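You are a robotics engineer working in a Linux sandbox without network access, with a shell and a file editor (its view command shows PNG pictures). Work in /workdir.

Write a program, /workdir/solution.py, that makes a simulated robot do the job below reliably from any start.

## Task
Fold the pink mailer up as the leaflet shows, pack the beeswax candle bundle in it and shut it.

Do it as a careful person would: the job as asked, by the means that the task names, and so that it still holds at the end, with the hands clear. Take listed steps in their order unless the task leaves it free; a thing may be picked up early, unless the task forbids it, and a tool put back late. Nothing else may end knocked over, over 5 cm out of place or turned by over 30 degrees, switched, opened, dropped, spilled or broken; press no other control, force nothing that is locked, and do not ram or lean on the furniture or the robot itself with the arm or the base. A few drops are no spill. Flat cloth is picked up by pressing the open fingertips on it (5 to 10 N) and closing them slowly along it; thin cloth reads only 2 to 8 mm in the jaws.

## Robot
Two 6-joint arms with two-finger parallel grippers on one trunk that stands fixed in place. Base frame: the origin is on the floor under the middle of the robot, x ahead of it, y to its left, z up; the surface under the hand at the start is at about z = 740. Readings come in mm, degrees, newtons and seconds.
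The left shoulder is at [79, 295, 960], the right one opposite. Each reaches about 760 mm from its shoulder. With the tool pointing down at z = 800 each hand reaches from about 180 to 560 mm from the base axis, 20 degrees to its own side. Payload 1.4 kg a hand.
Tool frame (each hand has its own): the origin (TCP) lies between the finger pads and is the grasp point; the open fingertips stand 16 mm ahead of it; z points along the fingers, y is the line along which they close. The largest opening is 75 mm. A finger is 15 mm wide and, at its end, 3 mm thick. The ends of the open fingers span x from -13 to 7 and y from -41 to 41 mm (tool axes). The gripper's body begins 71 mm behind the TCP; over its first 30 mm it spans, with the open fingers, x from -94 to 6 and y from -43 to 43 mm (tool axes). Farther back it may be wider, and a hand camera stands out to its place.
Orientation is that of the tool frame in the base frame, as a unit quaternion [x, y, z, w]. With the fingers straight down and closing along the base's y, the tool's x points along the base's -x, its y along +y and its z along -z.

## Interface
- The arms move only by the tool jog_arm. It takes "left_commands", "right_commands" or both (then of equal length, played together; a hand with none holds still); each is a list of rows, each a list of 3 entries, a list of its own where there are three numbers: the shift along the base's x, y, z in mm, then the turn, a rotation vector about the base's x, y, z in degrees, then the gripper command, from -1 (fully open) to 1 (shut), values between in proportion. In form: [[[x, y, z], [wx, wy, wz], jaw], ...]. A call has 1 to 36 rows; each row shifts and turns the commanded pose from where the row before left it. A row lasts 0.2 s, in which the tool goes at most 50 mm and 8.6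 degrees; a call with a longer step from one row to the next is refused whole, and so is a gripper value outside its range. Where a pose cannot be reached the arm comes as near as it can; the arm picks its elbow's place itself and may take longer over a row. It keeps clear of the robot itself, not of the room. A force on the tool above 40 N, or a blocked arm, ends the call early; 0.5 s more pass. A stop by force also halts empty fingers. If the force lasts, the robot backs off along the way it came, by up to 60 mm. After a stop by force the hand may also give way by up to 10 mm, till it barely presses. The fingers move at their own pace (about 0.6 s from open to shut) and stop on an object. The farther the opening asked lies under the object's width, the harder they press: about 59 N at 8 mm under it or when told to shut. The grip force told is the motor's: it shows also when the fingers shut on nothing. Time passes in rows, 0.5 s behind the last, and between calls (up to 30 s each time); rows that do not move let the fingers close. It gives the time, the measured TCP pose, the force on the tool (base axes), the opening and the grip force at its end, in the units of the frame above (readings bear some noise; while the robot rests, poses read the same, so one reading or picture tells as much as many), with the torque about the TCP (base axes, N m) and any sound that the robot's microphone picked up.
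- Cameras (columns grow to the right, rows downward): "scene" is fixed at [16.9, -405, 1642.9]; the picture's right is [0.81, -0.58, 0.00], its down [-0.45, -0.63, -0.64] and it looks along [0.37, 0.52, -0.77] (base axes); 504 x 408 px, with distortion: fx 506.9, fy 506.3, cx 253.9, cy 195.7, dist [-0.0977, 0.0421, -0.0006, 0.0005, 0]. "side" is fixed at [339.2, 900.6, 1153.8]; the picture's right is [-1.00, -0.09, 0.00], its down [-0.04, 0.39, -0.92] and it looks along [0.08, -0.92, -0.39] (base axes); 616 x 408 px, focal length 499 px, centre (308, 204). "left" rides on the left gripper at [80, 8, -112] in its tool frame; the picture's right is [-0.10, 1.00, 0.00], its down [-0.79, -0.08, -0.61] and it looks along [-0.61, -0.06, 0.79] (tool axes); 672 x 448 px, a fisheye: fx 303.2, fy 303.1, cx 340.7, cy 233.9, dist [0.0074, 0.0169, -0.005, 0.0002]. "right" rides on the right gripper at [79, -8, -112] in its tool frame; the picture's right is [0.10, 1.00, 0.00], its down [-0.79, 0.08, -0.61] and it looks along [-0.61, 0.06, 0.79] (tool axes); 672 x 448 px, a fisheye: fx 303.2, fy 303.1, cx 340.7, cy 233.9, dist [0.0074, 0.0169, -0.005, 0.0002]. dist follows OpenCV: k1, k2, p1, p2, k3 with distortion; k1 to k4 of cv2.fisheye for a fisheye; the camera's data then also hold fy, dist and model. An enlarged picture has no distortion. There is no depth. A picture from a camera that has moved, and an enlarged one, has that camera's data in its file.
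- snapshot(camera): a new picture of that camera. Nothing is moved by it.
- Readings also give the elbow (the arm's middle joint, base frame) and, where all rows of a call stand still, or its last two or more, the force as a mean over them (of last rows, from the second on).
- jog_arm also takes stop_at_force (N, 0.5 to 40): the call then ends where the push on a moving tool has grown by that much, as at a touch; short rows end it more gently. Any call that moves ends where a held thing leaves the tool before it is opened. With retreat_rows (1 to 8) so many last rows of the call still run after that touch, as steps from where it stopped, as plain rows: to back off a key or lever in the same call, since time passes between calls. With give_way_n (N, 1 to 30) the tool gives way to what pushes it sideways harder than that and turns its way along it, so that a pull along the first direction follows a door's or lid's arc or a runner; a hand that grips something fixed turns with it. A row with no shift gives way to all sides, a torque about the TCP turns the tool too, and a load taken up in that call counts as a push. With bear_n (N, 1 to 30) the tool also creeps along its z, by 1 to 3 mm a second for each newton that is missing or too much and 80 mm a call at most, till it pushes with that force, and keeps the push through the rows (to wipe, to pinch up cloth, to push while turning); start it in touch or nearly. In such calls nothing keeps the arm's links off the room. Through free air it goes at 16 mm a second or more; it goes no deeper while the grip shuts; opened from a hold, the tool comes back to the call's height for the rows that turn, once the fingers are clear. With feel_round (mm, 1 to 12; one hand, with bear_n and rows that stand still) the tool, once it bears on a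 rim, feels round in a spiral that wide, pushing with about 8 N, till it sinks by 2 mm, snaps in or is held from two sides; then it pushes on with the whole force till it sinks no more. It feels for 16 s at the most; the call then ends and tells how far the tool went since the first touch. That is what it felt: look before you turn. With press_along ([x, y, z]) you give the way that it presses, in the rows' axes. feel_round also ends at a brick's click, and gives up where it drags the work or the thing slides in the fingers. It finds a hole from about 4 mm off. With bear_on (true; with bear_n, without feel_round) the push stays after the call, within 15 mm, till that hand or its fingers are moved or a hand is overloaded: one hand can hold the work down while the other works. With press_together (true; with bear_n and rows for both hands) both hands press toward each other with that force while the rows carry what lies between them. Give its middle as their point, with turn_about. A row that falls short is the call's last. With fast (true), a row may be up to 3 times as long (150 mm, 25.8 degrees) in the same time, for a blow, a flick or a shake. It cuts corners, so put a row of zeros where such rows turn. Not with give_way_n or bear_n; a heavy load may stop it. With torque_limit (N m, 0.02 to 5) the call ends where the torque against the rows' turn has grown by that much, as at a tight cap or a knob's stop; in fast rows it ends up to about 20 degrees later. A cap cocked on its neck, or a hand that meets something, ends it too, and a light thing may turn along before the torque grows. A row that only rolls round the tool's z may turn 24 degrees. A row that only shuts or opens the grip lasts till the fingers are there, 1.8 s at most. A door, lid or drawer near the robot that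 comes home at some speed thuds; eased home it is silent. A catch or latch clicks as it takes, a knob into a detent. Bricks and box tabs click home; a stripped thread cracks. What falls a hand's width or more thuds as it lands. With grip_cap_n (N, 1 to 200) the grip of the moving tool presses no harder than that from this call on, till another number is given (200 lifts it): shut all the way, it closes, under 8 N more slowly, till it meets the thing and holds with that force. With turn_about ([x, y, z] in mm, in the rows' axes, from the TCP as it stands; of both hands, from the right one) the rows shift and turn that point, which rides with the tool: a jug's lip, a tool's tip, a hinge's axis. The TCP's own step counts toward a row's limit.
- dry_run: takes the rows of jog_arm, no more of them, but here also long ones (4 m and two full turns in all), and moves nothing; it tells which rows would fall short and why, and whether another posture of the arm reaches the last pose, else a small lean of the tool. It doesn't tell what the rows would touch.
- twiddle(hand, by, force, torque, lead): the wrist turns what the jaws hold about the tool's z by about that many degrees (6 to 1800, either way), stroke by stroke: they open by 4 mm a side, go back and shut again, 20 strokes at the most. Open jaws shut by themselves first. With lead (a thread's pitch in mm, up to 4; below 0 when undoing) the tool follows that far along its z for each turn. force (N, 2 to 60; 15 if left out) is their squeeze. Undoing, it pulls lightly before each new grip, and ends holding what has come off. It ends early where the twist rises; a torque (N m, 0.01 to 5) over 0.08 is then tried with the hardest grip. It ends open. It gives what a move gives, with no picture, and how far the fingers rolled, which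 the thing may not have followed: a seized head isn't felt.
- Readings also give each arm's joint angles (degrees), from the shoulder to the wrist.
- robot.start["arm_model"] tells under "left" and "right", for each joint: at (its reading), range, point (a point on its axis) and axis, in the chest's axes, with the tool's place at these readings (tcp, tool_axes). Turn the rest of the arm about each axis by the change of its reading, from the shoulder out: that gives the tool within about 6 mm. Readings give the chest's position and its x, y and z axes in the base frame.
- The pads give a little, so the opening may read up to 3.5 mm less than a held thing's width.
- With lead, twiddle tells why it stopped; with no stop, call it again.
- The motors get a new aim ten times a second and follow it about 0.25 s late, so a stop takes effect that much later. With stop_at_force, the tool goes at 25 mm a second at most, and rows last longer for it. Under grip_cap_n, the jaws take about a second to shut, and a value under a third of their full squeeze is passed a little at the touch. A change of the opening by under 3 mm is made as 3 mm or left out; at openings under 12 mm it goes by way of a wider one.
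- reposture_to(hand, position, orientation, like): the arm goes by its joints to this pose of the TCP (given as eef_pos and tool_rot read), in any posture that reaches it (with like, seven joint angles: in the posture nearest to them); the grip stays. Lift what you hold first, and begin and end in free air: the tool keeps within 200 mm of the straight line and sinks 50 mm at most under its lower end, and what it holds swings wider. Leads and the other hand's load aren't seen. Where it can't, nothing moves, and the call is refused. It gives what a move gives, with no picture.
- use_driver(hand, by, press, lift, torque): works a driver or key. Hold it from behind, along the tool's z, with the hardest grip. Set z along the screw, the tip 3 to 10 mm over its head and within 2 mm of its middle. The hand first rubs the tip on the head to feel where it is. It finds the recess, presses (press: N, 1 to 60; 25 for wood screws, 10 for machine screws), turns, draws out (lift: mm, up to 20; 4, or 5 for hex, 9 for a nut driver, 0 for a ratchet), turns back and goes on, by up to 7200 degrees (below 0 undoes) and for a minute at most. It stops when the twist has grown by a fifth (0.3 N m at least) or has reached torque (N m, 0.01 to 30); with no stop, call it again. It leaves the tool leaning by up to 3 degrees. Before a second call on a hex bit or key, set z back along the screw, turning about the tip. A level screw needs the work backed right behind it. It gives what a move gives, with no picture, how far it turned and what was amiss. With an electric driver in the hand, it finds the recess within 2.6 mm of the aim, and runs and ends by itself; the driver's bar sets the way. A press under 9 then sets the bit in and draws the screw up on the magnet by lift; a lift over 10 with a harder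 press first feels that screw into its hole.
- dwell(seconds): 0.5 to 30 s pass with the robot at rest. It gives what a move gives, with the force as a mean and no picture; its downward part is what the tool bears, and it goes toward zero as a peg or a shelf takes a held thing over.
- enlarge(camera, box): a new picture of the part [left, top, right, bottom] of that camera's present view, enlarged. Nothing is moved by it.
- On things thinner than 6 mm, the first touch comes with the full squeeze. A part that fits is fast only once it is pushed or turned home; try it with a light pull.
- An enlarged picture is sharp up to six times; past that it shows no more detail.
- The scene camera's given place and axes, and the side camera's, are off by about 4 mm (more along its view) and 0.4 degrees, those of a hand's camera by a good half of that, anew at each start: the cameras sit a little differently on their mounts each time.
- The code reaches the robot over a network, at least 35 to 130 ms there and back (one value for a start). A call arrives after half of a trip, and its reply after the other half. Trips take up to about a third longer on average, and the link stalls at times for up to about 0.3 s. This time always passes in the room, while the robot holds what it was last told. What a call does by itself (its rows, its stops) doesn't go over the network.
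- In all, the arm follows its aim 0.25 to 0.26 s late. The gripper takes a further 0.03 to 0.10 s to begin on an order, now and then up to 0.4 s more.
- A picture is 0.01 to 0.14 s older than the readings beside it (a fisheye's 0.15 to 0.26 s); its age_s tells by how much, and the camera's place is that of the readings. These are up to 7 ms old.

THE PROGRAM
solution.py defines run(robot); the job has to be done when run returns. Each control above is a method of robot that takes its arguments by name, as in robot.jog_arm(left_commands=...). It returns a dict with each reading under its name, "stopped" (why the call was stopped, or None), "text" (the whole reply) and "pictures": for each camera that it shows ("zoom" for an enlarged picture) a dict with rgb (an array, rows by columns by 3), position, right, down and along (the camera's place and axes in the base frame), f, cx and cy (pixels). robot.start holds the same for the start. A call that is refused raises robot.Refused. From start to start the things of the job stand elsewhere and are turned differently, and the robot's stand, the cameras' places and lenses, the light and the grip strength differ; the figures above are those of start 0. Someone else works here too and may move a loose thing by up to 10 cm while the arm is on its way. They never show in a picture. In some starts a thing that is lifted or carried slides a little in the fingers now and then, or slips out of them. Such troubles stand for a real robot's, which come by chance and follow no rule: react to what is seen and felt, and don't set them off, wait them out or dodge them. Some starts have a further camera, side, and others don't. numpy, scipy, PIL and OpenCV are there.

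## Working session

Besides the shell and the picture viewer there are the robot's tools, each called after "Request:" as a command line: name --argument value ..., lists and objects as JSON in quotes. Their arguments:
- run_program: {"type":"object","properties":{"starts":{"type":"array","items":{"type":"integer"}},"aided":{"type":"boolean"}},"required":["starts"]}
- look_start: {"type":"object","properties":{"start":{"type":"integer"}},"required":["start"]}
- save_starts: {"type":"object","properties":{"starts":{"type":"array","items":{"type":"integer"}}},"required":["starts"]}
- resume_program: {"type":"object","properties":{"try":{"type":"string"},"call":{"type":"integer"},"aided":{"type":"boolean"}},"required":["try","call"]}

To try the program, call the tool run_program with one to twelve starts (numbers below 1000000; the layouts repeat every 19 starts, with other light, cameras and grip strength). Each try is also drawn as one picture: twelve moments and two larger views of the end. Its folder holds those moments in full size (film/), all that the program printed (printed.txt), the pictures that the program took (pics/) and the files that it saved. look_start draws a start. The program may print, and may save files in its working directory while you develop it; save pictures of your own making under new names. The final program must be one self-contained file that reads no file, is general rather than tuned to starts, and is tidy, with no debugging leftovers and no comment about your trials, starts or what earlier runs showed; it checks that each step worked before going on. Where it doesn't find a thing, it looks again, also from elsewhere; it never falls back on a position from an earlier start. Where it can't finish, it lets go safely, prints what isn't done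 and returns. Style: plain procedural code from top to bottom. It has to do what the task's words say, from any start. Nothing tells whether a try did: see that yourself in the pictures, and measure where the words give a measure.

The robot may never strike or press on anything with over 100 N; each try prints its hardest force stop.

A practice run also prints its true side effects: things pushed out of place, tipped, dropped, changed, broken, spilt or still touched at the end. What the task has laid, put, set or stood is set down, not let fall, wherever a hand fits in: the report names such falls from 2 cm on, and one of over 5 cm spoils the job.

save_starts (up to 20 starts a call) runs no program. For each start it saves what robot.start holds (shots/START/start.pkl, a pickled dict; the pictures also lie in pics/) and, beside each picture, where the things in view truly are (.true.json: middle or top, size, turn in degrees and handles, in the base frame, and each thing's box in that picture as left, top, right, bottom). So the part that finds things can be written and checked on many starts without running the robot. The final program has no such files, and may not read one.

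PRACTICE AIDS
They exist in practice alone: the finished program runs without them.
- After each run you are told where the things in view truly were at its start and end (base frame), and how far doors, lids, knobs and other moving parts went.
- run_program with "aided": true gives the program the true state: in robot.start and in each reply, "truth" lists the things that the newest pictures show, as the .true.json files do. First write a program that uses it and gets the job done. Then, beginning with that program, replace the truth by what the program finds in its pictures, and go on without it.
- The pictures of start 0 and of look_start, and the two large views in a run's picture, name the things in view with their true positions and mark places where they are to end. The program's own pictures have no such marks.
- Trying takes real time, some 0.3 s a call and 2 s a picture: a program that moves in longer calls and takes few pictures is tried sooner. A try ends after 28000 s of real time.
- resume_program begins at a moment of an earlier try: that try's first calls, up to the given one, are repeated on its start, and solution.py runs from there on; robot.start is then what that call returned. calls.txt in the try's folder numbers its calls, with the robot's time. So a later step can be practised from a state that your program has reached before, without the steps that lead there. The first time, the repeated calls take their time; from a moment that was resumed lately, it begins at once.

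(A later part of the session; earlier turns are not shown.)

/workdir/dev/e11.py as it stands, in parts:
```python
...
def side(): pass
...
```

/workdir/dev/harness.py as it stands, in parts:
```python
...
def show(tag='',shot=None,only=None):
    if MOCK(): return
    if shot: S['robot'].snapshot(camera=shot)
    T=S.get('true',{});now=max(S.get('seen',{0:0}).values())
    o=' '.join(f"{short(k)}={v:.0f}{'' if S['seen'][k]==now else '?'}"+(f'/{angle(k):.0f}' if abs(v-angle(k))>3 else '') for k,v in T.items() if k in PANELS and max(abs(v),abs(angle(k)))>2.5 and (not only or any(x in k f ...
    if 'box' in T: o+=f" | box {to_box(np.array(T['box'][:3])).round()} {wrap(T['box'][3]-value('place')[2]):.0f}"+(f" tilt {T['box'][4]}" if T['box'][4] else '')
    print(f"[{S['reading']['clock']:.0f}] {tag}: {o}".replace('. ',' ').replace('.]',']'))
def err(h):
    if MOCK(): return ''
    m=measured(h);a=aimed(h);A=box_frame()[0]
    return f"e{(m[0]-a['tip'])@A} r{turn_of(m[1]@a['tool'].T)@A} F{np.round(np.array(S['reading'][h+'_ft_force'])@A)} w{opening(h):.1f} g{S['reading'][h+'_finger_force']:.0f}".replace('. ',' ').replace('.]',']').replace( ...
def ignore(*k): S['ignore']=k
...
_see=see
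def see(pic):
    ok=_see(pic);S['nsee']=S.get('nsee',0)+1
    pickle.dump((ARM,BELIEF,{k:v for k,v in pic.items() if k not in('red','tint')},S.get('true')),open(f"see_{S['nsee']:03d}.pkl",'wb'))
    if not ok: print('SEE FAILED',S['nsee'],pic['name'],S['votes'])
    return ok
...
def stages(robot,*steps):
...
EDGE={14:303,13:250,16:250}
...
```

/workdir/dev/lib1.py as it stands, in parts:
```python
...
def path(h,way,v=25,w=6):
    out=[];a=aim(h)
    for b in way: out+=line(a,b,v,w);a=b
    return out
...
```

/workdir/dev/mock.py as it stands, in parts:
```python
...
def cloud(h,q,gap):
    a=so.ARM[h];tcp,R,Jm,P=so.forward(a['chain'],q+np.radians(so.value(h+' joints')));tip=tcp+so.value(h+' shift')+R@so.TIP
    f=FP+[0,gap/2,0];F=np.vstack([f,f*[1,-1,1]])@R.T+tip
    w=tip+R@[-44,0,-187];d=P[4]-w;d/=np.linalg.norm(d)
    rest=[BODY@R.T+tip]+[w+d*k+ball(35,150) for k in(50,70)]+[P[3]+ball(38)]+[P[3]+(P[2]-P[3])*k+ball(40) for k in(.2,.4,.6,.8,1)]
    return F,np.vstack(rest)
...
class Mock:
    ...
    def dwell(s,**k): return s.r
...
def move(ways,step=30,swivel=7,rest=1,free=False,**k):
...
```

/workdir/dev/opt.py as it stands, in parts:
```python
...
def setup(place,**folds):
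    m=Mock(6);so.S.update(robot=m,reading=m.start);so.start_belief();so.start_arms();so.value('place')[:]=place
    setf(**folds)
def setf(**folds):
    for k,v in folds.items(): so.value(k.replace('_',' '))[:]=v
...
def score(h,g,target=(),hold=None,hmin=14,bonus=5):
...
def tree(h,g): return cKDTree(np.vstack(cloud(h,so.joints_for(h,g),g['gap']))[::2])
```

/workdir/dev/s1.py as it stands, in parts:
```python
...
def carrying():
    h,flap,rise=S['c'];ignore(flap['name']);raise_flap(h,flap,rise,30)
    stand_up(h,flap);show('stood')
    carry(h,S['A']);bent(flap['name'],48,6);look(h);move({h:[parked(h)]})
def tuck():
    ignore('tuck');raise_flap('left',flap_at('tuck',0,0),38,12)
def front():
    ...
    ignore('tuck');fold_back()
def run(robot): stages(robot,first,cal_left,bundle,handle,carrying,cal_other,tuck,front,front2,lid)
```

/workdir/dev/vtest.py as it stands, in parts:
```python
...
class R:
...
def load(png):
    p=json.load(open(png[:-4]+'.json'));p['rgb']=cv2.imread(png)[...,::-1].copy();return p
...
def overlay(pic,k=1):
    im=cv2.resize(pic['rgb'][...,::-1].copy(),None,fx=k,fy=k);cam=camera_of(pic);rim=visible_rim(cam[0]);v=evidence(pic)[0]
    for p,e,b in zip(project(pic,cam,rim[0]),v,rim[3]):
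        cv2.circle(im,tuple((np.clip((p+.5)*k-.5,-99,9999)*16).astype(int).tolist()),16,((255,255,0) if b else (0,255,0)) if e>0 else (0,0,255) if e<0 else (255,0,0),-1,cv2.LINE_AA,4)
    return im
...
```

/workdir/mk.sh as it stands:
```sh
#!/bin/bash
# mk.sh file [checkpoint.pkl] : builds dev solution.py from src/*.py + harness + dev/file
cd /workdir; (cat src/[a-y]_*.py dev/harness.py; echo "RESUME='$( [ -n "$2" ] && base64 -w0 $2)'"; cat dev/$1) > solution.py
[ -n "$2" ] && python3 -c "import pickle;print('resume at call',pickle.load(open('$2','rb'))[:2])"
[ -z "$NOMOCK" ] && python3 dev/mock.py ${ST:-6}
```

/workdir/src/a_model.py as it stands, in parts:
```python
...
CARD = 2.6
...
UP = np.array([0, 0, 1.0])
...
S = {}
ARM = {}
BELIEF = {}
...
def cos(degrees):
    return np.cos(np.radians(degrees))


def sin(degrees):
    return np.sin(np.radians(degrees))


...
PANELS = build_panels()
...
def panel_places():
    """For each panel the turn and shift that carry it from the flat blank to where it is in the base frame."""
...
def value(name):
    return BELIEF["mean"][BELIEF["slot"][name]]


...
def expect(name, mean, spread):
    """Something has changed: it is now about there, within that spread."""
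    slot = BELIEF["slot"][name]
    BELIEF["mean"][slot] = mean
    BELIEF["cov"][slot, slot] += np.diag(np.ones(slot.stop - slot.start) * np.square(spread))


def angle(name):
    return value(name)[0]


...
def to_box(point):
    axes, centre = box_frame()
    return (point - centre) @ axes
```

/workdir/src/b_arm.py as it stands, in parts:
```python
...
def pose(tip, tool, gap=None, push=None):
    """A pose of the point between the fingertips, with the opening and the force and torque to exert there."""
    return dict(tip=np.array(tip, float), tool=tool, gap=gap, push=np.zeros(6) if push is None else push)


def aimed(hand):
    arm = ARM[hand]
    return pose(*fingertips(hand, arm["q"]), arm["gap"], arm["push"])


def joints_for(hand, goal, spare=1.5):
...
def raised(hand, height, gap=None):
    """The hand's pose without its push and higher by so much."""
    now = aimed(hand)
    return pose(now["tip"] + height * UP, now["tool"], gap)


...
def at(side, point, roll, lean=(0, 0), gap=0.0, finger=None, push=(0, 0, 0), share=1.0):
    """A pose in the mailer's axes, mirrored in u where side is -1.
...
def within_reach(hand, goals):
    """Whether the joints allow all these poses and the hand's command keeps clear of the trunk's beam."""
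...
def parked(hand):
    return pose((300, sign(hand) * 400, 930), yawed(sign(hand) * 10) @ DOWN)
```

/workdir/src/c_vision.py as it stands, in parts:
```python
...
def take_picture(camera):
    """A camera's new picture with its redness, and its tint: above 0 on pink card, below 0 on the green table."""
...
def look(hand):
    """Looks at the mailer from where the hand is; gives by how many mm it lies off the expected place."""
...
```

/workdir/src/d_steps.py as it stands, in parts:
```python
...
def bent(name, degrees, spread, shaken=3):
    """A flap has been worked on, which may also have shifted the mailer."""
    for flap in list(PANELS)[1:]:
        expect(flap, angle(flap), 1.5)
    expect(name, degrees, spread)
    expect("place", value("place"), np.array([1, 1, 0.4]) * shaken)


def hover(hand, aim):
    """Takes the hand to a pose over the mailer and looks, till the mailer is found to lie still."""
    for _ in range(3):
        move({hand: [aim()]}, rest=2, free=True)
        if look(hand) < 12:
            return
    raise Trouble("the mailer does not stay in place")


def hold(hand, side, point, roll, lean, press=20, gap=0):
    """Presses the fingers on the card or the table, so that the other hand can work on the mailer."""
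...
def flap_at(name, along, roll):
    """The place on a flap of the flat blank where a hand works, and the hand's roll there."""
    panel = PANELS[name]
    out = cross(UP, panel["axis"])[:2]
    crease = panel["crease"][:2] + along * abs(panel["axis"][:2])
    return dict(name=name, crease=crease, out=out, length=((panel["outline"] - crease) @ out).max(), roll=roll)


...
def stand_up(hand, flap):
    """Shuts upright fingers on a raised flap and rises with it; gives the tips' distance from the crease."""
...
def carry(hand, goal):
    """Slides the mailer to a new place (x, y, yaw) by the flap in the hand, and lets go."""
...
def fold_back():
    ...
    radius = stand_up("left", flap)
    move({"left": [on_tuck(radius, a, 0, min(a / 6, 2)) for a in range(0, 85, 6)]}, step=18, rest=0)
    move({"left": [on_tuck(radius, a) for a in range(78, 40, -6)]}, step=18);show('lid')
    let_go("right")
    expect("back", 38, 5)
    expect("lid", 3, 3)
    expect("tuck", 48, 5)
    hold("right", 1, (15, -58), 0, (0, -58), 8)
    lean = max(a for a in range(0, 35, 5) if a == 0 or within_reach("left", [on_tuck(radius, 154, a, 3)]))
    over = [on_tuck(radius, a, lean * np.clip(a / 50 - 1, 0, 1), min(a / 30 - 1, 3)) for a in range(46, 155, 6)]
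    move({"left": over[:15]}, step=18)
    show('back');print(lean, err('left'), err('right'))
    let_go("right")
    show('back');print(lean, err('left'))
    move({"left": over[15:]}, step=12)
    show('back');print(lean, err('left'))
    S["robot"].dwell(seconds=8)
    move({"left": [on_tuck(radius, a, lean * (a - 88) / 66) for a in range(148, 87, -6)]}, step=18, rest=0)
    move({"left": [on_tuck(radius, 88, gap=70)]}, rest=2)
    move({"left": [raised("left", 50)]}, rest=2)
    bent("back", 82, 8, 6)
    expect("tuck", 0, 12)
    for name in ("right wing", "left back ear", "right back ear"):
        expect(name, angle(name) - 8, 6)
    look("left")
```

```bash
cd /workdir; sed -i 's/for a in range(46, 155, 6)\]/for a in range(44, 147, 6)]/; s/on_tuck(radius, 154, a, 3)/on_tuck(radius, 146, a, 3)/; s/lean \* (a - 88) \/ 66) for a in range(148, 87, -6)/lean * (a - 86) \/ 60) for a in range(140, 85, -6)/' src/d_steps.py
cat >> src/d_steps.py <<'E'


def worker(side):
    """The hand on that side of the mailer while the lid is at the far side."""
    return "right" if side > 0 else "left"


def named(side, part):
    return worker(side) + " " + part


def hold_base(side):
    hold(worker(-side), side, (-28, 2), -20, (-33, -7))


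def on_ear(side, wall, degrees, off=0, height=0, force=0):
    """Shut fingertips low on the outer face of a wall's ear that is turned in by that angle."""
    k = 1 if wall == "back" else -1
    up = np.array([0, k * cos(angle(wall)), sin(angle(wall))])
    outside = np.array([0, k * sin(angle(wall)), -cos(angle(wall))])
    along = cos(degrees) * np.array([1, 0, 0]) - sin(degrees) * outside
    face = sin(degrees) * np.array([1, 0, 0]) + cos(degrees) * outside
    point = np.array([92.4, k * 54, CARD / 2]) + 35 * along + 12 * up + (7 + off) * face
    lean = (32, 12 - degrees / 4) if wall == "back" else (32, degrees / 15 - 10)
    return at(side, (*point[:2], max(point[2], 15) + height), 28, lean, push=-force * face * [1, 1, 0])


def fold_ear(side, wall):
    hand, name = worker(side), named(side, wall + " ear")
    start = angle(name) - 4
    hover(hand, lambda: on_ear(side, wall, start, 14, 70))
    move({hand: [on_ear(side, wall, start, 14)]}, step=15, free=True)
    way = [on_ear(side, wall, a, force=min(2, (a - start) / 10)) for a in np.linspace(start, 148, 16)]
    for k in range(0, 16, 4):
        move({hand: way[k:k + 4]}, step=8)
        show(name, only=(name, wall));print(err(hand))
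    S["robot"].dwell(seconds=6)
    move({hand: [on_ear(side, wall, a) for a in np.linspace(140, 80, 7)] + [on_ear(side, wall, 80, 25)]}, step=12)
    move({hand: [raised(hand, 70)]}, rest=2)
    bent(name, 84, 8, 1)
    look(hand)
E
python3 - <<'E'
s=open('/workdir/dev/s1.py').read()
s=s[:s.index('def run(robot)')]
s+='''def to_b():
    ignore('front');S['B']=(max(365,EDGE.get(S['layout'],0)+80),0,-90)
    stand_up('left',flap_at('front',25,0));carry('left',S['B']);look('left');move({'left':[parked('left')]})
def ears1():
    ignore('right back ear','right front ear');hold_base(1);fold_ear(1,'back');show('ear');fold_ear(1,'front')
def run(robot): stages(robot,first,cal_left,bundle,handle,carrying,cal_other,tuck,front,front2,lid,to_b,ears1)
'''
open('/workdir/dev/s1.py','w').write(s)
E
./mk.sh s1.py runs/056_start6/ck_lid.pkl
```

```text
resume at call (168, 'lid')
mock ok 367
to_b: l tuck 1 tip[ 20 28 187]@[ 38 67 200]
ears1: r right wing 0 tip[90 20 17]@[117 36 104]
```

```bash
cd /workdir; python3 - <<'E'
s=open('src/d_steps.py').read()
s=s.replace("lean = (32, 12 - degrees / 4) if","lean = (33, np.clip(12 - degrees / 2.2, -28, 12)) if")
s=s.replace('''    for _ in range(3):
        move({hand: [aim()]}, rest=2, free=True)
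''','''    for _ in range(3):
        goal = aim()
        higher = max(aimed(hand)["tip"][2] - goal["tip"][2] - 40, 0)
        above = [pose(goal["tip"] + part * higher * UP, goal["tool"], goal["gap"]) for part in (1, 0.6, 0.3)]
        move({hand: [step for step in above if within_reach(hand, [step])][:1] + [goal]}, rest=2, free=True)
''')
open('src/d_steps.py','w').write(s)
E
./mk.sh s1.py runs/056_start6/ck_lid.pkl
```

```text
resume at call (168, 'lid')
mock ok 369
ears1: r right wing 1 tip[66 31 16]@[117 39 97]
```

Request:
resume_program --try "056_start6" --call 168 --aided true

```text
start 6: the program ran to its end; ended at 389 s after 37 calls; force stops 0; side effects: mailer is still touched; picture: runs/057_start6/film.png
truly, at the start (base frame, mm): pink mailer middle [323.0, 268.0, 741.0], turned -90.0 degrees; beeswax candle bundle middle [485.0, -208.0, 757.0], turned -54.0 degrees; pink mailer inside top [327.0, 268.0, 743.0], turned -90.0 degrees; pink mailer front wall middle [244.0, 267.0, 741.0], turned to 0.0 degrees (shut 90.0, open 0.0); pink mailer left front ear middle [244.0, 383.0, 741.0], turned to -0.0 degrees (shut 90.0, open 0.0); pink mailer left outer wall middle [322.0, 389.0, 741.0], turned to -0.0 degrees (shut 90.0, open 0.0); pink mailer back wall middle [403.0, 268.0, 741.0], turned to -0.0 degrees (shut 90.0, open 0.0); pink mailer right front ear middle [246.0, 151.0, 741.0], turned to -0.0 degrees (shut 90.0, open 0.0); pink mailer left wall top middle [322.0, 418.0, 741.0], turned to 0.0 degrees (shut 90.0, open 0.0); pink mailer right outer wall middle [324.0, 146.0, 741.0], turned to -0.0 degrees (shut 90.0, open 0.0); pink mailer left back ear middle [400.0, 384.0, 741.0], turned to 0.0 degrees (shut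 90.0, open 0.0); pink mailer left inner wall middle [322.0, 446.0, 741.0], turned to 0.0 degrees (shut 90.0, open 0.0); pink mailer right wall top middle [324.0, 117.0, 741.0], turned to 0.0 degrees (shut 90.0, open 0.0); pink mailer right back ear middle [402.0, 152.0, 741.0], turned to 0.0 degrees (shut 90.0, open 0.0); pink mailer right inner wall middle [324.0, 89.0, 741.0], turned to 0.0 degrees (shut 90.0, open 0.0); pink mailer lid middle [481.0, 269.0, 741.0], turned to -0.0 degrees (shut 90.0, open 0.0)
truly, at the end (base frame, mm): pink mailer middle [371.0, -2.0, 741.0], turned -90.0 degrees; beeswax candle bundle middle [398.0, -467.0, 757.0], turned 63.0 degrees; pink mailer inside top [375.0, -2.0, 743.0], turned -90.0 degrees; pink mailer front wall middle [314.0, -3.0, 766.0], turned to 82.2 degrees (shut 90.0, open 0.0); pink mailer back wall middle [432.0, -2.0, 766.0], turned to 73.8 degrees (shut 90.0, open 0.0); pink mailer left outer wall middle [370.0, 119.0, 742.0], turned to 0.3 degrees (shut 90.0, open 0.0); pink mailer right front ear middle [338.0, -93.0, 769.0], turned to 94.1 degrees (shut 90.0, open 0.0); pink mailer left front ear middle [308.0, 112.0, 765.0], turned to -12.9 degrees (shut 90.0, open 0.0); pink mailer left back ear middle [431.0, 114.0, 765.0], turned to -0.9 degrees (shut 90.0, open 0.0); pink mailer right lid wing middle [437.0, -101.0, 845.0], turned to 37.8 degrees (shut 90.0, open 0.0); pink mailer right wall top middle [372.0, -153.0, 742.0], turned to -0.0 degrees (shut 90.0, open 0.0); pink mailer right outer wall middle [372.0, -124.0, 742.0], turned to 0.9 degrees (shut 90.0, open 0.0); pink mailer right back ear middle [410.0, -96.0, 771.0], turned to 86.8 degrees (shut 90.0, open 0.0); pink mailer right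 inner wall middle [372.0, -181.0, 743.0], turned to -0.0 degrees (shut 90.0, open 0.0); pink mailer left wall top middle [370.0, 148.0, 742.0], turned to 0.2 degrees (shut 90.0, open 0.0); pink mailer lid middle [447.0, -2.0, 842.0], turned to 7.4 degrees (shut 90.0, open 0.0)
truly, parts that move: pink mailer front wall turns from 90 (shut) to 0 (open) degrees: 0 at the start, 0 to 90.1 on the way, 82.2 at the end; pink mailer left front ear turns from 90 (shut) to 0 (open) degrees: -0 at the start, -13 to -0 on the way, -12.9 at the end; pink mailer left outer wall turns from 90 (shut) to 0 (open) degrees: -0 at the start, -1.3 to 0.3 on the way, 0.3 at the end; pink mailer back wall turns from 90 (shut) to 0 (open) degrees: -0 at the start, -0 to 140.2 on the way, 73.8 at the end; pink mailer right front ear turns from 90 (shut) to 0 (open) degrees: -0 at the start, -13.3 to 159.5 on the way, 94.1 at the end; pink mailer left wall top turns from 90 (shut) to 0 (open) degrees: 0 at the start, 0 to 0.3 on the way, 0.2 at the end; pink mailer right outer wall turns from 90 (shut) to 0 (open) degrees: -0 at the start, -0 to 1.2 on the way, 0.9 at the end; pink mailer left back ear turns from 90 (shut) to 0 (open) degrees: 0 at the start, -8.5 to 0.8 on the way, -0.9 at the end
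e[ 4 -0.2 3.6] r[-0.4 -0.1 0.2] F[ 4 -3 -0] w2.4 g60
[321] carried: fr=89/83 lfe=-13/-6 ba=78/84 rfe=-13 lbe=-1/-8 rbe=-1/-7 li=7/3 rw=38 tu=-6/4 | box [ 82 -57   3] -92 tilt 1
e[ 4 -4  2.5] r[-0.8 -0.5 0.7] F[ 4 -5 0] w2.4 g60
SEE FAILED 31 left (np.float64(38.18867795457132), np.float64(15.0))
[330] end: fr=88?/95 lfe=-13/-6 ba=78? rfe=-13/4 ro=1 lbe=-1/-8 li=7? rw=38/43 tu=-6/-0 | box [3 3 1] -0
== to_b call 178
hold e[-6.6 -4.9 -4.7] r[-1.2 1.7 0.8] F[-3 -2 25] w0.0 g43
[350] right back ear: ba=86/76 lbe=-1/-8 rbe=39/-1 | box [3 7 1] 0
e[-0.6 -8.7 -0.5] r[-1.8 0.2 0.4] F[ 2 6 -3] w0.0 g46
[351] right back ear: ba=85/76 lbe=-1/-8 rbe=78/-1 | box [3 7 1] 0
e[-4.9 -5.7 1.2] r[-1  0.8 1.2] F[ 0 4 -3] w0.0 g46
[353] right back ear: ba=78 lbe=-1/-8 rbe=111/-1 | box [3 7 1] 0
e[-2.4 0.7 4.2] r[0.5 0.9 0.6] F[ 3 -1 2] w0.0 g46
[355] right back ear: ba=74 lbe=-1/-8 rbe=146/-1 | box [3 7 1] 0
e[-0.6 5.3 4.1] r[ 1.3 0.5 -0.5] F[ 3 -4 1] w0.0 g46
[366] ear: fr=88/94 lfe=-13/-8 lo=0/-15 ba=74 rfe=-13/4 lbe=-1/-8 rbe=87 li=7 lw=-0? rw=38 tu=-6? | box [2 6 1] -1
[373] right front ear: fr=88/94 lfe=-13/-8 rfe=28/4 | box [2 6 1] -1
e[-0.9 2.3 0.3] r[ 0.8 0.1 -0.2] F[ 0 -5 1] w0.0 g46
[375] right front ear: fr=88/94 lfe=-13/-8 rfe=66/4 | box [2 6 1] -1
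e[-0.6 -3.4 0.5] r[-0.5 0.7 -0 ] F[ 2 -4 2] w0.0 g46
[376] right front ear: fr=85/94 lfe=-13/-8 rfe=113/4 | box [2 6 1] -1
e[-1.4 -3.8 0.5] r[-0.6 0.8 0.1] F[ 3 -4 2] w0.0 g46
[378] right front ear: fr=82/94 lfe=-13/-8 rfe=159/4 | box [2 6 1] -1
e[ 0.1 -8.4 -1.3] r[-1.6 0.4 0.6] F[ 2 -3 2] w0.0 g45
[389] end: fr=82/95 lfe=-13/-8 lo=0/-15 ba=74 rfe=94/83 rbe=87 li=7 rw=38 tu=-6? | box [2 5 1] -0
== ears1 call 205
```

```bash
cd /workdir; cat dev/vtest.py dev/lib.py; ls runs/057_start6/ runs/057_start6/pics
```

```text
import sys,pickle,json,time,glob,numpy as np,cv2
np.set_printoptions(precision=1,suppress=True,linewidth=200)
exec(''.join(open(f).read() for f in sorted(glob.glob('/workdir/src/[a-c]_*.py'))))
class R:
    def snapshot(s,camera): return dict(pictures={camera:s.p})
def load(png):
    p=json.load(open(png[:-4]+'.json'));p['rgb']=cv2.imread(png)[...,::-1].copy();return p
def begin(st):
    S['robot']=R();S['start']=S['reading']=pickle.load(open(f'/workdir/shots/{st}/start.pkl','rb'));start_belief();start_arms()
def pic_of(cam,p):
    S['robot'].p=p;pic=take_picture(cam)
    if cam in ARM:
        s=S['start'];p0=s['pictures'][cam];tcp,tool=read_pose(s,cam);ax=lambda p:Rotation.from_matrix(np.array([p['right'],p['down'],p['along']]).T).as_matrix()
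        T=ax(p)@ax(p0).T;pic['q']=inverse(ARM[cam]['chain'],np.array(p['position'])+T@(tcp-p0['position']),T@tool)
    return pic
def overlay(pic,k=1):
    im=cv2.resize(pic['rgb'][...,::-1].copy(),None,fx=k,fy=k);cam=camera_of(pic);rim=visible_rim(cam[0]);v=evidence(pic)[0]
    for p,e,b in zip(project(pic,cam,rim[0]),v,rim[3]):
        cv2.circle(im,tuple((np.clip((p+.5)*k-.5,-99,9999)*16).astype(int).tolist()),16,((255,255,0) if b else (0,255,0)) if e>0 else (0,0,255) if e<0 else (255,0,0),-1,cv2.LINE_AA,4)
    return im
if __name__=='__main__':
    for st in range(19):
        begin(st);expect('place',(350,120,0),0);t=time.time()
        T=[x for x in json.load(open(f'shots/{st}/pics/000_scene.true.json'))['things'] if x['name']=='pink mailer']
        ok=see(pic_of('scene',S['start']['pictures']['scene']))
        print(st,ok,np.array(S['votes']),value('place')-[*T[0]['centre'][:2],T[0]['yaw']] if T else value('place'),doubt('place'),round(time.time()-t,1))
import sys,pickle,json,time,glob,numpy as np,cv2
np.set_printoptions(precision=1,suppress=True,linewidth=200)
exec(''.join(open(f).read() for f in sorted(glob.glob('/workdir/src/[a-y]_*.py'))))
def begin(st):
    S['start']=S['reading']=pickle.load(open(f'/workdir/shots/{st}/start.pkl','rb'));start_belief();start_arms()
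runs/057_start6/:
calls.txt
ck_ears1.pkl
ck_to_b.pkl
film
film.png
pics
printed.txt
see_030.pkl
see_031.pkl
see_032.pkl
see_033.pkl
see_034.pkl
see_035.pkl
see_036.pkl
see_037.pkl
solution.py

runs/057_start6/pics:
209_left.json
209_left.png
212_left.json
212_left.png
219_left.json
219_left.png
223_left.json
223_left.png
228_right.json
228_right.png
238_right.json
238_right.png
241_right.json
241_right.png
251_right.json
251_right.png
```

```bash
cd /workdir; cat > dev/ov.py <<'E'
# ov.py out.png true|belief scale files... : overlays of dumped looks
import sys;sys.path.insert(0,'/workdir/dev')
from vtest import *
def restore(f):
    A,B,p,T=pickle.load(open(f,'rb'));ARM.update(A);BELIEF.update(B);S['robot']=R();S['robot'].p=p
    if 'q' in p: S['reading']={p['name']+'_joint angles':np.insert(np.degrees(p['q']),2,0)}
    return take_picture(p['name']),T
def to_truth(T,place=True):
    for k,v in T.items():
        if k in PANELS: value(k)[:]=v
    if place: value('place')[:]=T['box'][0],T['box'][1],T['box'][3]
if __name__=='__main__':
    ims=[]
    for f in sys.argv[4:]:
        pic,T=restore(f)
        if sys.argv[2]=='true': to_truth(T)
        pic['rgb']=(255*(pic['rgb']/255.)**.7).astype('u1');ims.append(overlay(pic,float(sys.argv[3])))
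    H=max(i.shape[0] for i in ims);W=max(i.shape[1] for i in ims);ims=[cv2.copyMakeBorder(i,0,H-i.shape[0],0,W-i.shape[1],0) for i in ims]
    if len(ims)%2 and len(ims)>1: ims.append(ims[0]*0)
    cv2.imwrite(sys.argv[1],np.vstack([np.hstack(ims[k:k+2]) for k in range(0,len(ims),2)]))
E
python3 dev/ov.py /tmp/ov.png belief 1 runs/057_start6/see_03{0,2,3,4,5,7}.pkl
```

```text
(no output)
```

View /tmp/ov.png

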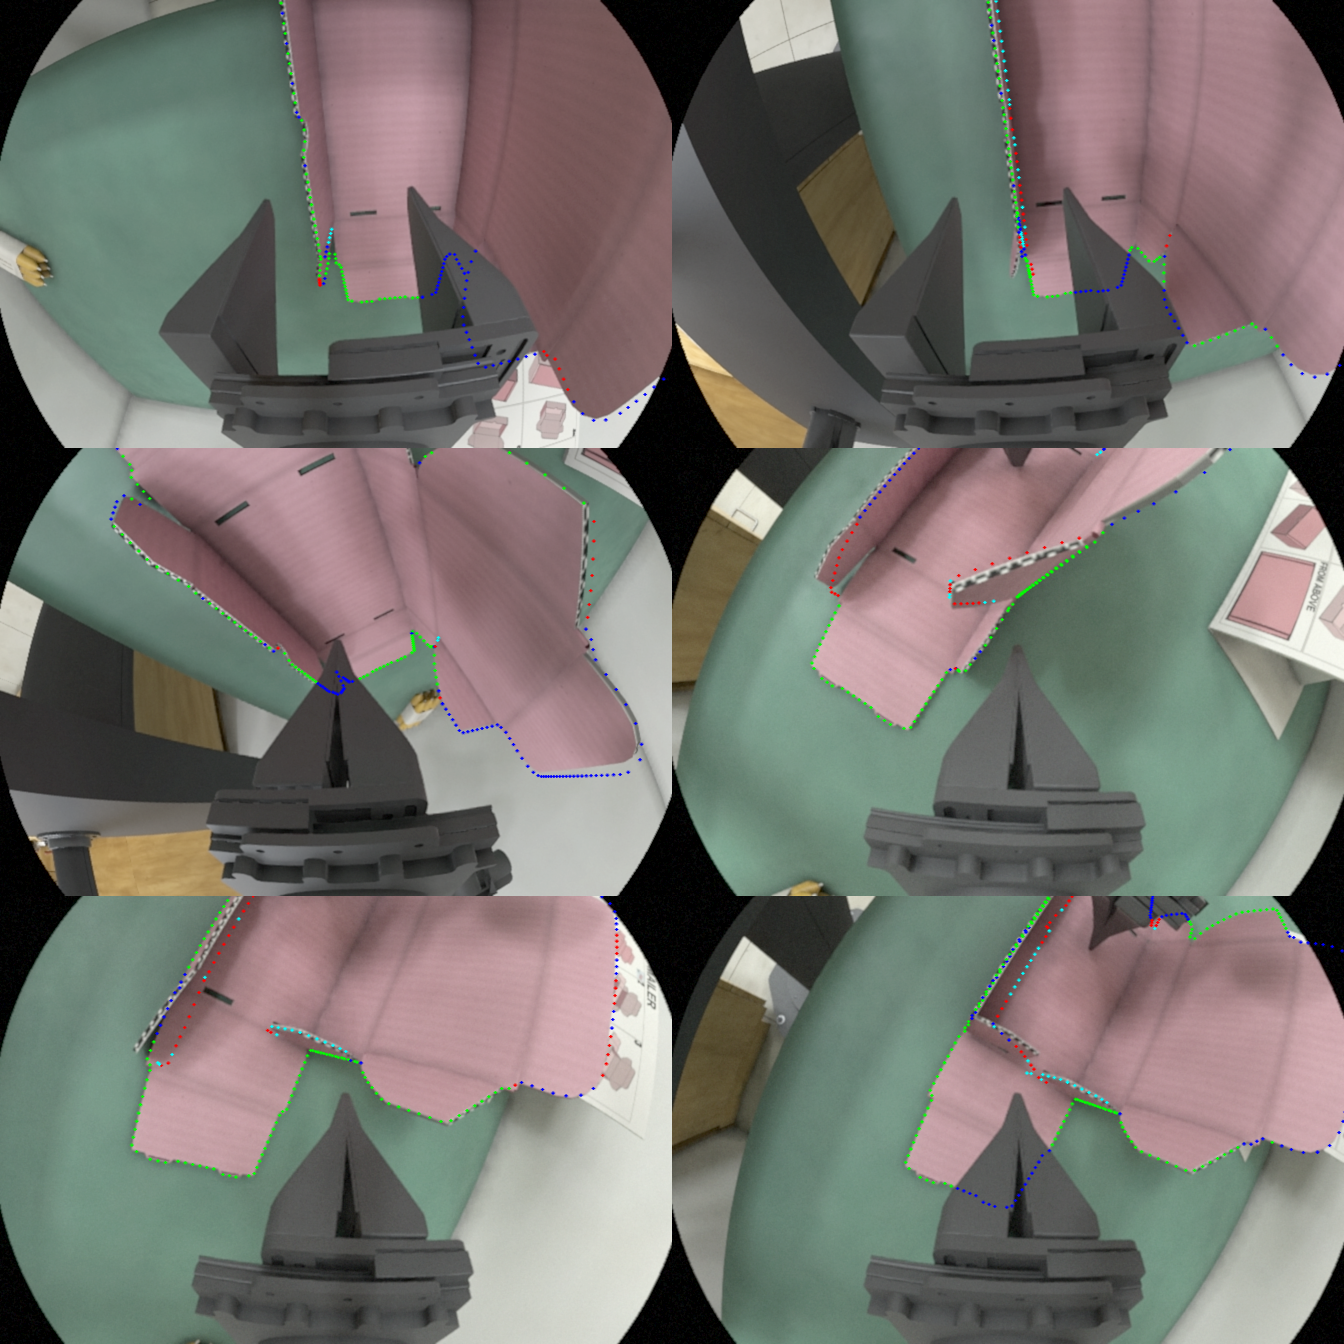

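```bash
cd /workdir
cat > /tmp/o3.py <<'E'
import sys;sys.path.insert(0,'/workdir/dev')
from opt import *
setup((365,0,-90),front=87,back=86,lid=6,tuck=-3,right_wing=22,right_front_ear=90,right_back_ear=90)
hg=so.at(1,(-28,0,2),-10,(-40,-7),0);print('holder',score('left',hg));T=tree('left',hg)
for a,rho in((50,0),(92,0),(92,45),(92,90),(92,135),(92,180)):
    setf(right_outer=a,right_top=rho/2,right_inner=rho/2);R,t=so.panel_places()['right inner']
    p=so.to_box(R@[153.7+35,0,0]+t)+[3*so.cos(rho/2)**2,0,0];gap=48 if rho<=90 else 99-p[0];res=[]
    for v in(-25,-15,-5):
      for roll in(75,90,105):
        for lu in(0,10,20):
            for lv in(-35,-28,-20,-10):
                s=score('right',so.at(1,(p[0],v,p[2]),roll,(lu,lv),gap,(-1,0)),('right inner','right outer','right top','right front ear','right back ear'),T,20,12);res.append((round(s[0],1),v,roll,lu,lv,s[1]))
    res.sort(reverse=True);print(a,rho,p,round(gap));[print('   ',r) for r in res[:1]+[r for r in res if r[2]==90][:2]+[r for r in res if r[1:5]==(-15,90,10 if rho<180 else 0,-28)]]
E
python3 /tmp/o3.py | sed 's/np.float64//'
```

```text
holder ((0.8127492702964523), 'tuck:0 front:5 left front ear:6')
50 0 [159.  -0.  72.] 48
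    ((22.8), -15, 75, 0, -10, 'right inner:20 right wing:30 beam:38')
    ((20.1), -5, 90, 20, -10, 'right inner:16 right wing:39 J3:53')
    ((20.0), -15, 90, 0, -20, 'right inner:18 beam:21 right wing:23')
    ((9.2), -15, 90, 10, -28, 'beam:8 right inner:14 J3:34')
92 0 [97. -0. 94.] 48
    ((17.5), -25, 105, 20, -20, 'right inner:16 beam:18 tuck:24')
    ((17.5), -25, 90, 20, -10, 'right inner:16 right wing:17 tuck:20')
    ((17.0), -15, 90, 20, -20, 'right inner:15 tuck:23 beam:24')
    ((9.0), -15, 90, 10, -28, 'beam:8 right inner:12 tuck:21')
92 45 [69. -0. 83.] 48
    ((16.5), -5, 105, 20, -35, 'right wing:15 beam:16 right inner:23')
    ((13.9), -25, 90, 20, -20, 'beam:13 tuck:13 right wing:18')
    ((13.7), -25, 90, 10, -20, 'tuck:12 beam:13 right wing:20')
    ((9.5), -15, 90, 10, -28, 'beam:8 tuck:16 right inner:22')
92 90 [55. -0. 57.] 48
    ((9.6), -5, 90, 10, -35, 'beam:8 right wing:11 tuck:18')
    ((9.6), -5, 90, 10, -35, 'beam:8 right wing:11 tuck:18')
    ((9.1), -5, 90, 0, -35, 'beam:8 hands:12 right wing:17')
    ((7.2), -15, 90, 10, -28, 'right wing:6 beam:8 tuck:15')
92 135 [63. -0. 30.] 36
    ((6.3), -25, 75, 10, -20, 'beam:5 right wing:8 front:9')
    ((5.7), -5, 90, 10, -35, 'right wing:5 beam:8 right outer:18')
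    ((4.7), -5, 90, 0, -35, 'right wing:4 hands:5 beam:8')
    ((3.8), -15, 90, 10, -28, 'right wing:3 beam:8 lid:16')
92 180 [87. -0. 17.] 12
    ((6.9), -5, 90, 10, -35, 'right wing:6 beam:8 right front ear:12')
    ((6.9), -5, 90, 10, -35, 'right wing:6 beam:8 right front ear:12')
    ((5.8), -5, 90, 20, -35, 'right wing:5 beam:9 right front ear:12')
    ((2.7), -15, 90, 0, -28, 'right wing:2 beam:7 right top:12')
```

```bash
cd /workdir; python3 - <<'E'
s=open('src/d_steps.py').read()
s=s.replace('''    point = np.array([92.4, k * 54, CARD / 2]) + 35 * along + 12 * up + (7 + off) * face
''','''    point = np.array([92.4, k * 54, CARD / 2]) + 35 * along + 12 * up + (7 + off) * face
    point[2] = np.interp(degrees, (0, 70), (15, 8)) + height
''').replace("at(side, (*point[:2], max(point[2], 15) + height), 28,","at(side, point, 28,")
s=s.replace('''    for k in range(0, 16, 4):
        move({hand: way[k:k + 4]}, step=8)
        show(name, only=(name, wall));print(err(hand))
    S["robot"].dwell(seconds=6)''','''    move({hand: way}, step=8)
    show(name, only=(name, wall));print(err(hand))
    S["robot"].dwell(seconds=4)''')
s+='''

def flatten(hand, flap):
    """Presses a raised flap back on the table."""
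    spot = flap["crease"] + 0.65 * flap["length"] * cos(angle(flap["name"])) * flap["out"]
    move({hand: [at(1, (*spot, 70), flap["roll"]), at(1, (*spot, 30), flap["roll"])]})
    spot = flap["crease"] + 0.65 * flap["length"] * flap["out"]
    move({hand: [at(1, (*spot, 8), flap["roll"]), at(1, (*spot, 2), flap["roll"], push=(0, 0, -8))]}, step=5)
    S["robot"].dwell(seconds=6)
    move({hand: [raised(hand, 1), raised(hand, 70)]}, step=15, rest=2)
    bent(flap["name"], 22, 6)


def ray(degrees):
    return np.array([cos(degrees), 0, sin(degrees)])


def under_side(side, degrees, off=0, height=0, push=(0, 0, 0)):
    """The outer finger's pad at the end of a side flap that stands at that angle."""
    point = (95.7 + off, 0, height) + np.interp(degrees, (20, 70), (108, 97)) * ray(degrees)
    return at(side, point, 90, (12, -degrees / 4), 45, (1, 0), push)


def lift_side(side):
    """Takes the end of a side flap up by the friction of a finger's pad."""
    hand, name = worker(side), named(side, "outer")
    hover(hand, lambda: under_side(side, 0, 10, 70))
    move({hand: [under_side(side, 0, 10, 25)]})
    move({hand: [under_side(side, 0, 10, 6)]}, step=7, free=True)
    move({hand: [under_side(side, 0, 10, 0, (0, 0, -4)), under_side(side, 0, push=(-7, 0, -3))]}, step=3)
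    show('edge');print(err(hand))
    way = [under_side(side, a, push=(np.interp(a, (10, 70), (-5.5, -2)), 0, 1)) for a in range(2, 85, 4)]
    for k in range(0, 21, 7):
        move({hand: way[k:k + 7]}, step=8)
        show('lift', only=('outer', 'top', 'inner'));print(err(hand))
    move({hand: [under_side(side, a) for a in (70, 60, 50)] + [under_side(side, 45, 30)]}, step=15)
    move({hand: [raised(hand, 60)]}, rest=2)
    bent(name, 44, 10, 1)
    for part in ("top", "inner"):
        expect(named(side, part), 4, 4)
    look(hand)


def behind_side(side, degrees, off=0, height=0):
    """The inner finger's back against the end of a side flap that stands at that angle."""
    outward = np.interp(degrees, (45, 92), (22, 10))
    point = (102 - outward / 4 + off, -12, height - 12) + 108 * ray(degrees)
    return at(side, point, 90, (outward, np.interp(degrees, (45, 92), (-15, -28))), 48, (-1, 0))


def over_side(side, turn):
    """The inner fingertip on the inner wall, rolled over by that angle; the outer one is outside the outer wall."""
    point = (94, -12, 55) + 7 * ray(92 + turn / 2) + 35 * ray(90 + turn) + 1.3 * ray(turn)
    point[0] += max(3 - turn / 30, 0)
    lean = (np.interp(turn, (90, 165), (12, 2)), -30)
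    push = -3.5 * ray(turn) if turn < 90 else (-2, 0, -3.5 * sin(turn))
    return at(side, point, 90, lean, min(48, 100 - point[0]), (-1, 0), push)


def roll_side(side):
    """Stands the outer wall up, rolls the inner wall over the ears and squeezes the two till the tabs click."""
    hand = worker(side)
    start = angle(named(side, "outer")) + (angle(named(side, "top")) + angle(named(side, "inner"))) / 2
    hover(hand, lambda: behind_side(side, start, 25, 50))
    move({hand: [behind_side(side, start - 5, 15)]}, step=15, free=True)
    move({hand: [behind_side(side, a) for a in np.linspace(start - 5, 90, 9)]}, step=10)
    show('up', only=('outer', 'top', 'inner', 'right'));print(err(hand))
    way = [over_side(side, turn) for turn in range(10, 161, 10)]
    for k in range(0, 16, 4):
        move({hand: way[k:k + 4]}, step=5, rest=2)
        show('roll');print(err(hand))
    move({hand: [at(side, (92, -12, 19), 90, (0, -30), 0, push=(-2, 0, -2))]}, rest=4)
    show('squeezed');print(err(hand))
    move({hand: [raised(hand, 0, 36)]}, rest=3)
    move({hand: [at(side, (92, -25, 65), 90, (5, -30), 36), at(side, (110, -25, 120), 90, (10, -25), 36)]}, step=15, rest=2)
    for part in ("outer", "top", "inner", "front ear", "back ear"):
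        expect(named(side, part), 90, 3)
    look(hand)
'''
open('src/d_steps.py','w').write(s)
s=open('dev/s1.py').read()
s=s.replace("bent(flap['name'],48,6);look(h);move","bent(flap['name'],48,6);look(h)\n    if flap['name']!='front': flatten(h,flap);look(h)\n    move")
s=s.replace("def run(robot)","def lift1():\n    ignore('right outer','right top','right inner');lift_side(1)\ndef roll1():\n    ignore('right outer','right top','right inner');roll_side(1)\ndef run(robot)").replace("to_b,ears1)","to_b,ears1,lift1,roll1)")
open('dev/s1.py','w').write(s)
s=open('dev/harness.py').read()
s=s.replace("def see(pic):\n    ok=_see(pic)","""CHEAT=True
def see(pic):
    pickle.dump((ARM,BELIEF,{k:v for k,v in pic.items() if k not in('red','tint')},S.get('true')),open(f"pre_{S.get('nsee',0)+1:03d}.pkl",'wb'))
    if CHEAT:
        for k in PANELS:
            if k in S.get('true',{}):
                i=BELIEF['slot'][k];value(k)[:]=S['true'][k];BELIEF['cov'][i,:]=0;BELIEF['cov'][:,i]=0;BELIEF['cov'][i,i]=1
    ok=_see(pic)""").replace("""    pickle.dump((ARM,BELIEF,{k:v for k,v in pic.items() if k not in('red','tint')},S.get('true')),open(f"see_{S['nsee']:03d}.pkl",'wb'))\n""","")
s=s.replace('open(f"pre_','open(f"see_')
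open('dev/harness.py','w').write(s)
E
grep -n "def see" -A 9 dev/harness.py | head -14; ./mk.sh s1.py runs/050_start6/ck_handle.pkl
```

```text
43:def see(pic):
44-    pickle.dump((ARM,BELIEF,{k:v for k,v in pic.items() if k not in('red','tint')},S.get('true')),open(f"see_{S.get('nsee',0)+1:03d}.pkl",'wb'))
45-    if CHEAT:
46-        for k in PANELS:
47-            if k in S.get('true',{}):
48-                i=BELIEF['slot'][k];value(k)[:]=S['true'][k];BELIEF['cov'][i,:]=0;BELIEF['cov'][:,i]=0;BELIEF['cov'][i,i]=1
49-    ok=_see(pic);S['nsee']=S.get('nsee',0)+1
50-    if not ok: print('SEE FAILED',S['nsee'],pic['name'],S['votes'])
51-    return ok
52-def photo(name,point=None,size=70,cam='side'):
resume at call (37, 'handle')
mock ok 389
lid: r front 6 tip[ 15 -58 17]@[ 9 -66 29]; hands 43 [310 130 919][325 88 742]
lift1: r tuck 6 tip[107 -1 96]@[ 80 68 194]; r right wing 5 tip[156 -0 69]@[130 57 140]
roll1: r beam 25 [ 92 -25 65]; r right front ear 0 tip[ 92 -12 19]@[ 98 -10 35]; hands 27 [367 28 742][354 -78 779]
```

```bash
cd /workdir; cat > /tmp/o2.py <<'E'
import sys;sys.path.insert(0,'/workdir/dev')
from opt import *
setup((368,0,-90),front=87,back=86,lid=6,tuck=-3,right_wing=22,left_wing=22)
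W=[so.over_side(1,t) for t in(60,90,120,140)]+[so.on_ear(1,w,148) for w in('back','front')]
T=cKDTree(np.vstack([np.vstack(cloud('right',so.joints_for('right',g),g['gap']))[::3] for g in W]))
res=[]
for u in(-45,-35,-25):
  for v in(-10,5):
    for roll in(-50,-35,-20,0):
      for lu in(-28,-33,-38):
        for lv in(-14,-7,0):
            g=so.at(1,(u,v,2),roll,(lu,lv),0);ss=[]
            for a in(0,90):
                setf(left_outer=a,left_top=a,left_inner=a,left_front_ear=a,left_back_ear=a);ss.append(score('left',g,hold=T))
            s=min(ss);res.append((round(s[0],1),u,v,roll,lu,lv,s[1]))
res.sort(reverse=True)
for r in res[:8]: print(r)
E
python3 /tmp/o2.py | sed 's/np.float64//'
```

```text
((6.8), -45, 5, 0, -28, -14, 'left inner:6 hands:6 front:7')
((5.1), -45, -10, 0, -28, -14, 'hands:5 left inner:6 front:8')
((4.1), -35, -10, 0, -33, -14, 'hands:3 front:6 left inner:8')
((3.5), -35, 5, 0, -33, -14, 'front:3 hands:5 left inner:7')
((2.4), -25, -10, 0, -38, -14, 'front:2 hands:3 left inner:10')
((2.4), -35, -10, -20, -33, -7, 'front:2 left outer:2 left inner:3')
((2.3), -35, -10, 0, -38, -7, 'tuck:2 left inner:4 front:6')
((2.3), -35, -10, 0, -38, -14, 'front:2 left inner:2 left front ear:5')
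```

```bash
cd /workdir; python3 - <<'E'
s=open('src/d_steps.py').read()
s=s.replace("(-28, 2), -20, (-33, -7)","(-40, 5), 0, (-28, -14)").replace("(12, -degrees / 4)","(12, -degrees / 3.3)")
s=s.replace("np.interp(turn, (90, 165), (12, 2))","np.interp(turn, (0, 60, 120, 165), (10, 17, 15, 3))")
s=s.replace("at(side, (92, -25, 65), 90, (5, -30), 36), at(side, (110, -25, 120), 90, (10, -25), 36)","at(side, (92, -15, 65), 90, (5, -30), 36), at(side, (110, -15, 120), 90, (10, -25), 36)")
open('src/d_steps.py','w').write(s)
E
sed -i "s/max(365,EDGE/max(368,EDGE/" dev/s1.py; ./mk.sh s1.py runs/050_start6/ck_handle.pkl
```

```text
resume at call (37, 'handle')
mock ok 388
lid: r front 6 tip[ 15 -58 17]@[ 9 -66 29]; hands 43 [310 130 919][325 88 742]
lift1: r right wing 7 tip[156 -0 69]@[130 55 142]
roll1: r right front ear 0 tip[ 92 -12 19]@[ 98 -10 35]; hands 35 [373 40 742][356 -92 759]
```

Request:
resume_program --try "050_start6" --call 37 --aided true

```text
start 6: the program ran to its end; ended at 293 s after 152 calls; force stops 0; side effects: none; picture: runs/058_start6/film.png
truly, at the start (base frame, mm): pink mailer middle [323.0, 268.0, 741.0], turned -90.0 degrees; beeswax candle bundle middle [485.0, -208.0, 757.0], turned -54.0 degrees; pink mailer inside top [327.0, 268.0, 743.0], turned -90.0 degrees; pink mailer front wall middle [244.0, 267.0, 741.0], turned to 0.0 degrees (shut 90.0, open 0.0); pink mailer left front ear middle [244.0, 383.0, 741.0], turned to -0.0 degrees (shut 90.0, open 0.0); pink mailer left outer wall middle [322.0, 389.0, 741.0], turned to -0.0 degrees (shut 90.0, open 0.0); pink mailer back wall middle [403.0, 268.0, 741.0], turned to -0.0 degrees (shut 90.0, open 0.0); pink mailer right front ear middle [246.0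, 151.0, 741.0], turned to -0.0 degrees (shut 90.0, open 0.0); pink mailer left wall top middle [322.0, 418.0, 741.0], turned to 0.0 degrees (shut 90.0, open 0.0); pink mailer right outer wall middle [324.0, 146.0, 741.0], turned to -0.0 degrees (shut 90.0, open 0.0); pink mailer left back ear middle [400.0, 384.0, 741.0], turned to 0.0 degrees (shut 90.0, open 0.0); pink mailer left inner wall middle [322.0, 446.0, 741.0], turned to 0.0 degrees (shut 90.0, open 0.0); pink mailer right wall top middle [324.0, 117.0, 741.0], turned to 0.0 degrees (shut 90.0, open 0.0); pink mailer right back ear middle [402.0, 152.0, 741.0], turned to 0.0 degrees (shut 90.0, open 0.0); pink mailer right inner wall middle [324.0, 89.0, 741.0], turned to 0.0 degrees (shut 90.0, open 0.0); pink mailer lid middle [481.0, 269.0, 741.0], turned to -0.0 degrees (shut 90.0, open 0.0)
truly, at the end (base frame, mm): pink mailer middle [299.0, 55.0, 742.0], turned 1.0 degrees; beeswax candle bundle middle [398.0, -467.0, 757.0], turned 63.0 degrees; pink mailer inside top [299.0, 59.0, 743.0], turned 1.0 degrees; pink mailer front wall middle [300.0, -24.0, 742.0], turned to 0.1 degrees (shut 90.0, open 0.0); pink mailer right front ear middle [415.0, -22.0, 742.0], turned to 0.6 degrees (shut 90.0, open 0.0); pink mailer right outer wall middle [420.0, 56.0, 742.0], turned to 0.5 degrees (shut 90.0, open 0.0); pink mailer left front ear middle [184.0, -24.0, 742.0], turned to 1.3 degrees (shut 90.0, open 0.0); pink mailer right wall top middle [449.0, 57.0, 742.0], turned to -0.1 degrees (shut 90.0, open 0.0); pink mailer back wall middle [298.0, 135.0, 742.0], turned to 0.0 degrees (shut 90.0, open 0.0); pink mailer left outer wall middle [177.0, 54.0, 742.0], turned to 0.1 degrees (shut 90.0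, open 0.0); pink mailer right inner wall middle [478.0, 57.0, 742.0], turned to -0.1 degrees (shut 90.0, open 0.0); pink mailer right back ear middle [414.0, 135.0, 742.0], turned to 0.3 degrees (shut 90.0, open 0.0); pink mailer left wall top middle [148.0, 54.0, 742.0], turned to 0.1 degrees (shut 90.0, open 0.0); pink mailer left back ear middle [182.0, 132.0, 742.0], turned to 1.0 degrees (shut 90.0, open 0.0); pink mailer left inner wall middle [120.0, 54.0, 742.0], turned to 0.0 degrees (shut 90.0, open 0.0); pink mailer lid middle [297.0, 213.0, 742.0], turned to -0.1 degrees (shut 90.0, open 0.0)
truly, parts that move: pink mailer front wall turns from 90 (shut) to 0 (open) degrees: 0 at the start, 0 to 14.9 on the way, 0.1 at the end; pink mailer left front ear turns from 90 (shut) to 0 (open) degrees: -0 at the start, -0 to 1.4 on the way, 1.3 at the end; pink mailer left outer wall turns from 90 (shut) to 0 (open) degrees: -0 at the start, -0.1 to 0.4 on the way, 0.1 at the end; pink mailer back wall turns from 90 (shut) to 0 (open) degrees: -0 at the start, -0.1 to 0.4 on the way, 0 at the end; pink mailer right front ear turns from 90 (shut) to 0 (open) degrees: -0 at the start, -0 to 0.6 on the way, 0.6 at the end; pink mailer left wall top turns from 90 (shut) to 0 (open) degrees: 0 at the start, 0 to 0.2 on the way, 0.1 at the end; pink mailer right outer wall turns from 90 (shut) to 0 (open) degrees: -0 at the start, -0 to 0.6 on the way, 0.5 at the end; pink mailer left back ear turns from 90 (shut) to 0 (open) degrees: 0 at the start, 0 to 1.2 on the way, 1 at the end
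-2.0:w7.7,g7 -0.5:w4.8,g6 1.0:w1.4,g4 14:w0.7,g0,a40 26:w0.5,g0,a51 38:w-0.2,g0,a64 50:w-0.5,g0,a74 
[90] pinched: rw=36 | box [3 0 2] 0
e[-5.2 -3.4 0.7] r[-0.7 1.4 -0.1] F[ 3 7 -1] w2.9 g7
[99] stood: rw=87/36 | box [ 0 -5  3] 0 tilt 1
[104] carried: rw=88/36 | box [203 -27   2] 87
e[-4.4 -2.5 -1.1] r[-0.3 1.2 -0.8] F[ 1 4 -2] w2.9 g7
[123] end: rw=14 | box [ 2 -2  2] 0
== carrying call 68
right [-1.1 -0.7  0.8  0.3 -0.3  0.1] [0.5 0.4 0.5 0.1 0.2 0.2] [ 0.7 -0.3  1.7 -3.8  2.   3.2] [0.4 0.2 0.4 0.4 0.2 0.3]
[140] end: rw=14 | box [-2 -2  2] -0
== cal_other call 77
-2.0:w10.0,g15 -2.0:w6.6,g15 -2.0:w3.2,g16 14:w2.5,g12,a20 26:w1.6,g6,a34 38:w0.6,g1,a47 
[160] pinched: rw=14 tu=18 | box [ 3 -3  2] 0
[160] end: rw=14 tu=18 | box [ 3 -3  2] 0
== tuck call 92
-2.0:w8.1,g10 -0.5:w4.8,g4 1.0:w1.6,g6 14:w0.2,g0,a0 26:w0.0,g0,a0 38:w-0.3,g0,a0 50:w-0.8,g0,a0 
[186] pinched: rw=14? tu=18? | box [ 4 -2  2] -1
-2.0:w9.1,g12 -2.0:w5.0,g6 -0.5:w1.9,g6 14:w0.7,g0,a0 26:w0.2,g0,a0 38:w0.0,g0,a0 50:w-0.5,g0,a0 
[207] pinched: rw=14? tu=18? | box [ 3 -1  2] -1
-2.0:w8.4,g9 -0.5:w4.8,g4 1.0:w1.9,g6 14:w0.4,g0,a0 26:w0.2,g0,a0 38:w-0.0,g0,a0 50:w-0.5,g0,a0 
[228] pinched: rw=14? tu=18? | box [ 3 -2  2] -1
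-2.0:w8.8,g9 -0.5:w4.5,g4 1.0:w1.4,g4 14:w0.2,g0,a0 26:w0.0,g0,a0 38:w-0.3,g0,a0 50:w-0.8,g0,a0 
[250] pinched: rw=14? tu=18? | box [ 3 -2  2] -1
-2.0:w8.4,g6 -0.5:w5.5,g7 1.0:w1.4,g5 14:w0.0,g0,a0 26:w-0.3,g0,a0 38:w-0.5,g0,a0 50:w-1.0,g0,a0 
[272] pinched: rw=14? tu=18? | box [ 2 -1  2] -1
-2.0:w9.1,g13 -2.0:w5.0,g6 -0.5:w1.4,g7 14:w0.9,g5,a15 26:w-0.5,g0,a0 38:w-0.8,g0,a0 50:w-1.2,g0,a0 
[293] pinched: rw=14? tu=18? | box [ 2 -2  2] -0
TROUBLE the front does not come up
[293] end: rw=14? tu=18? | box [ 2 -2  2] -0
```

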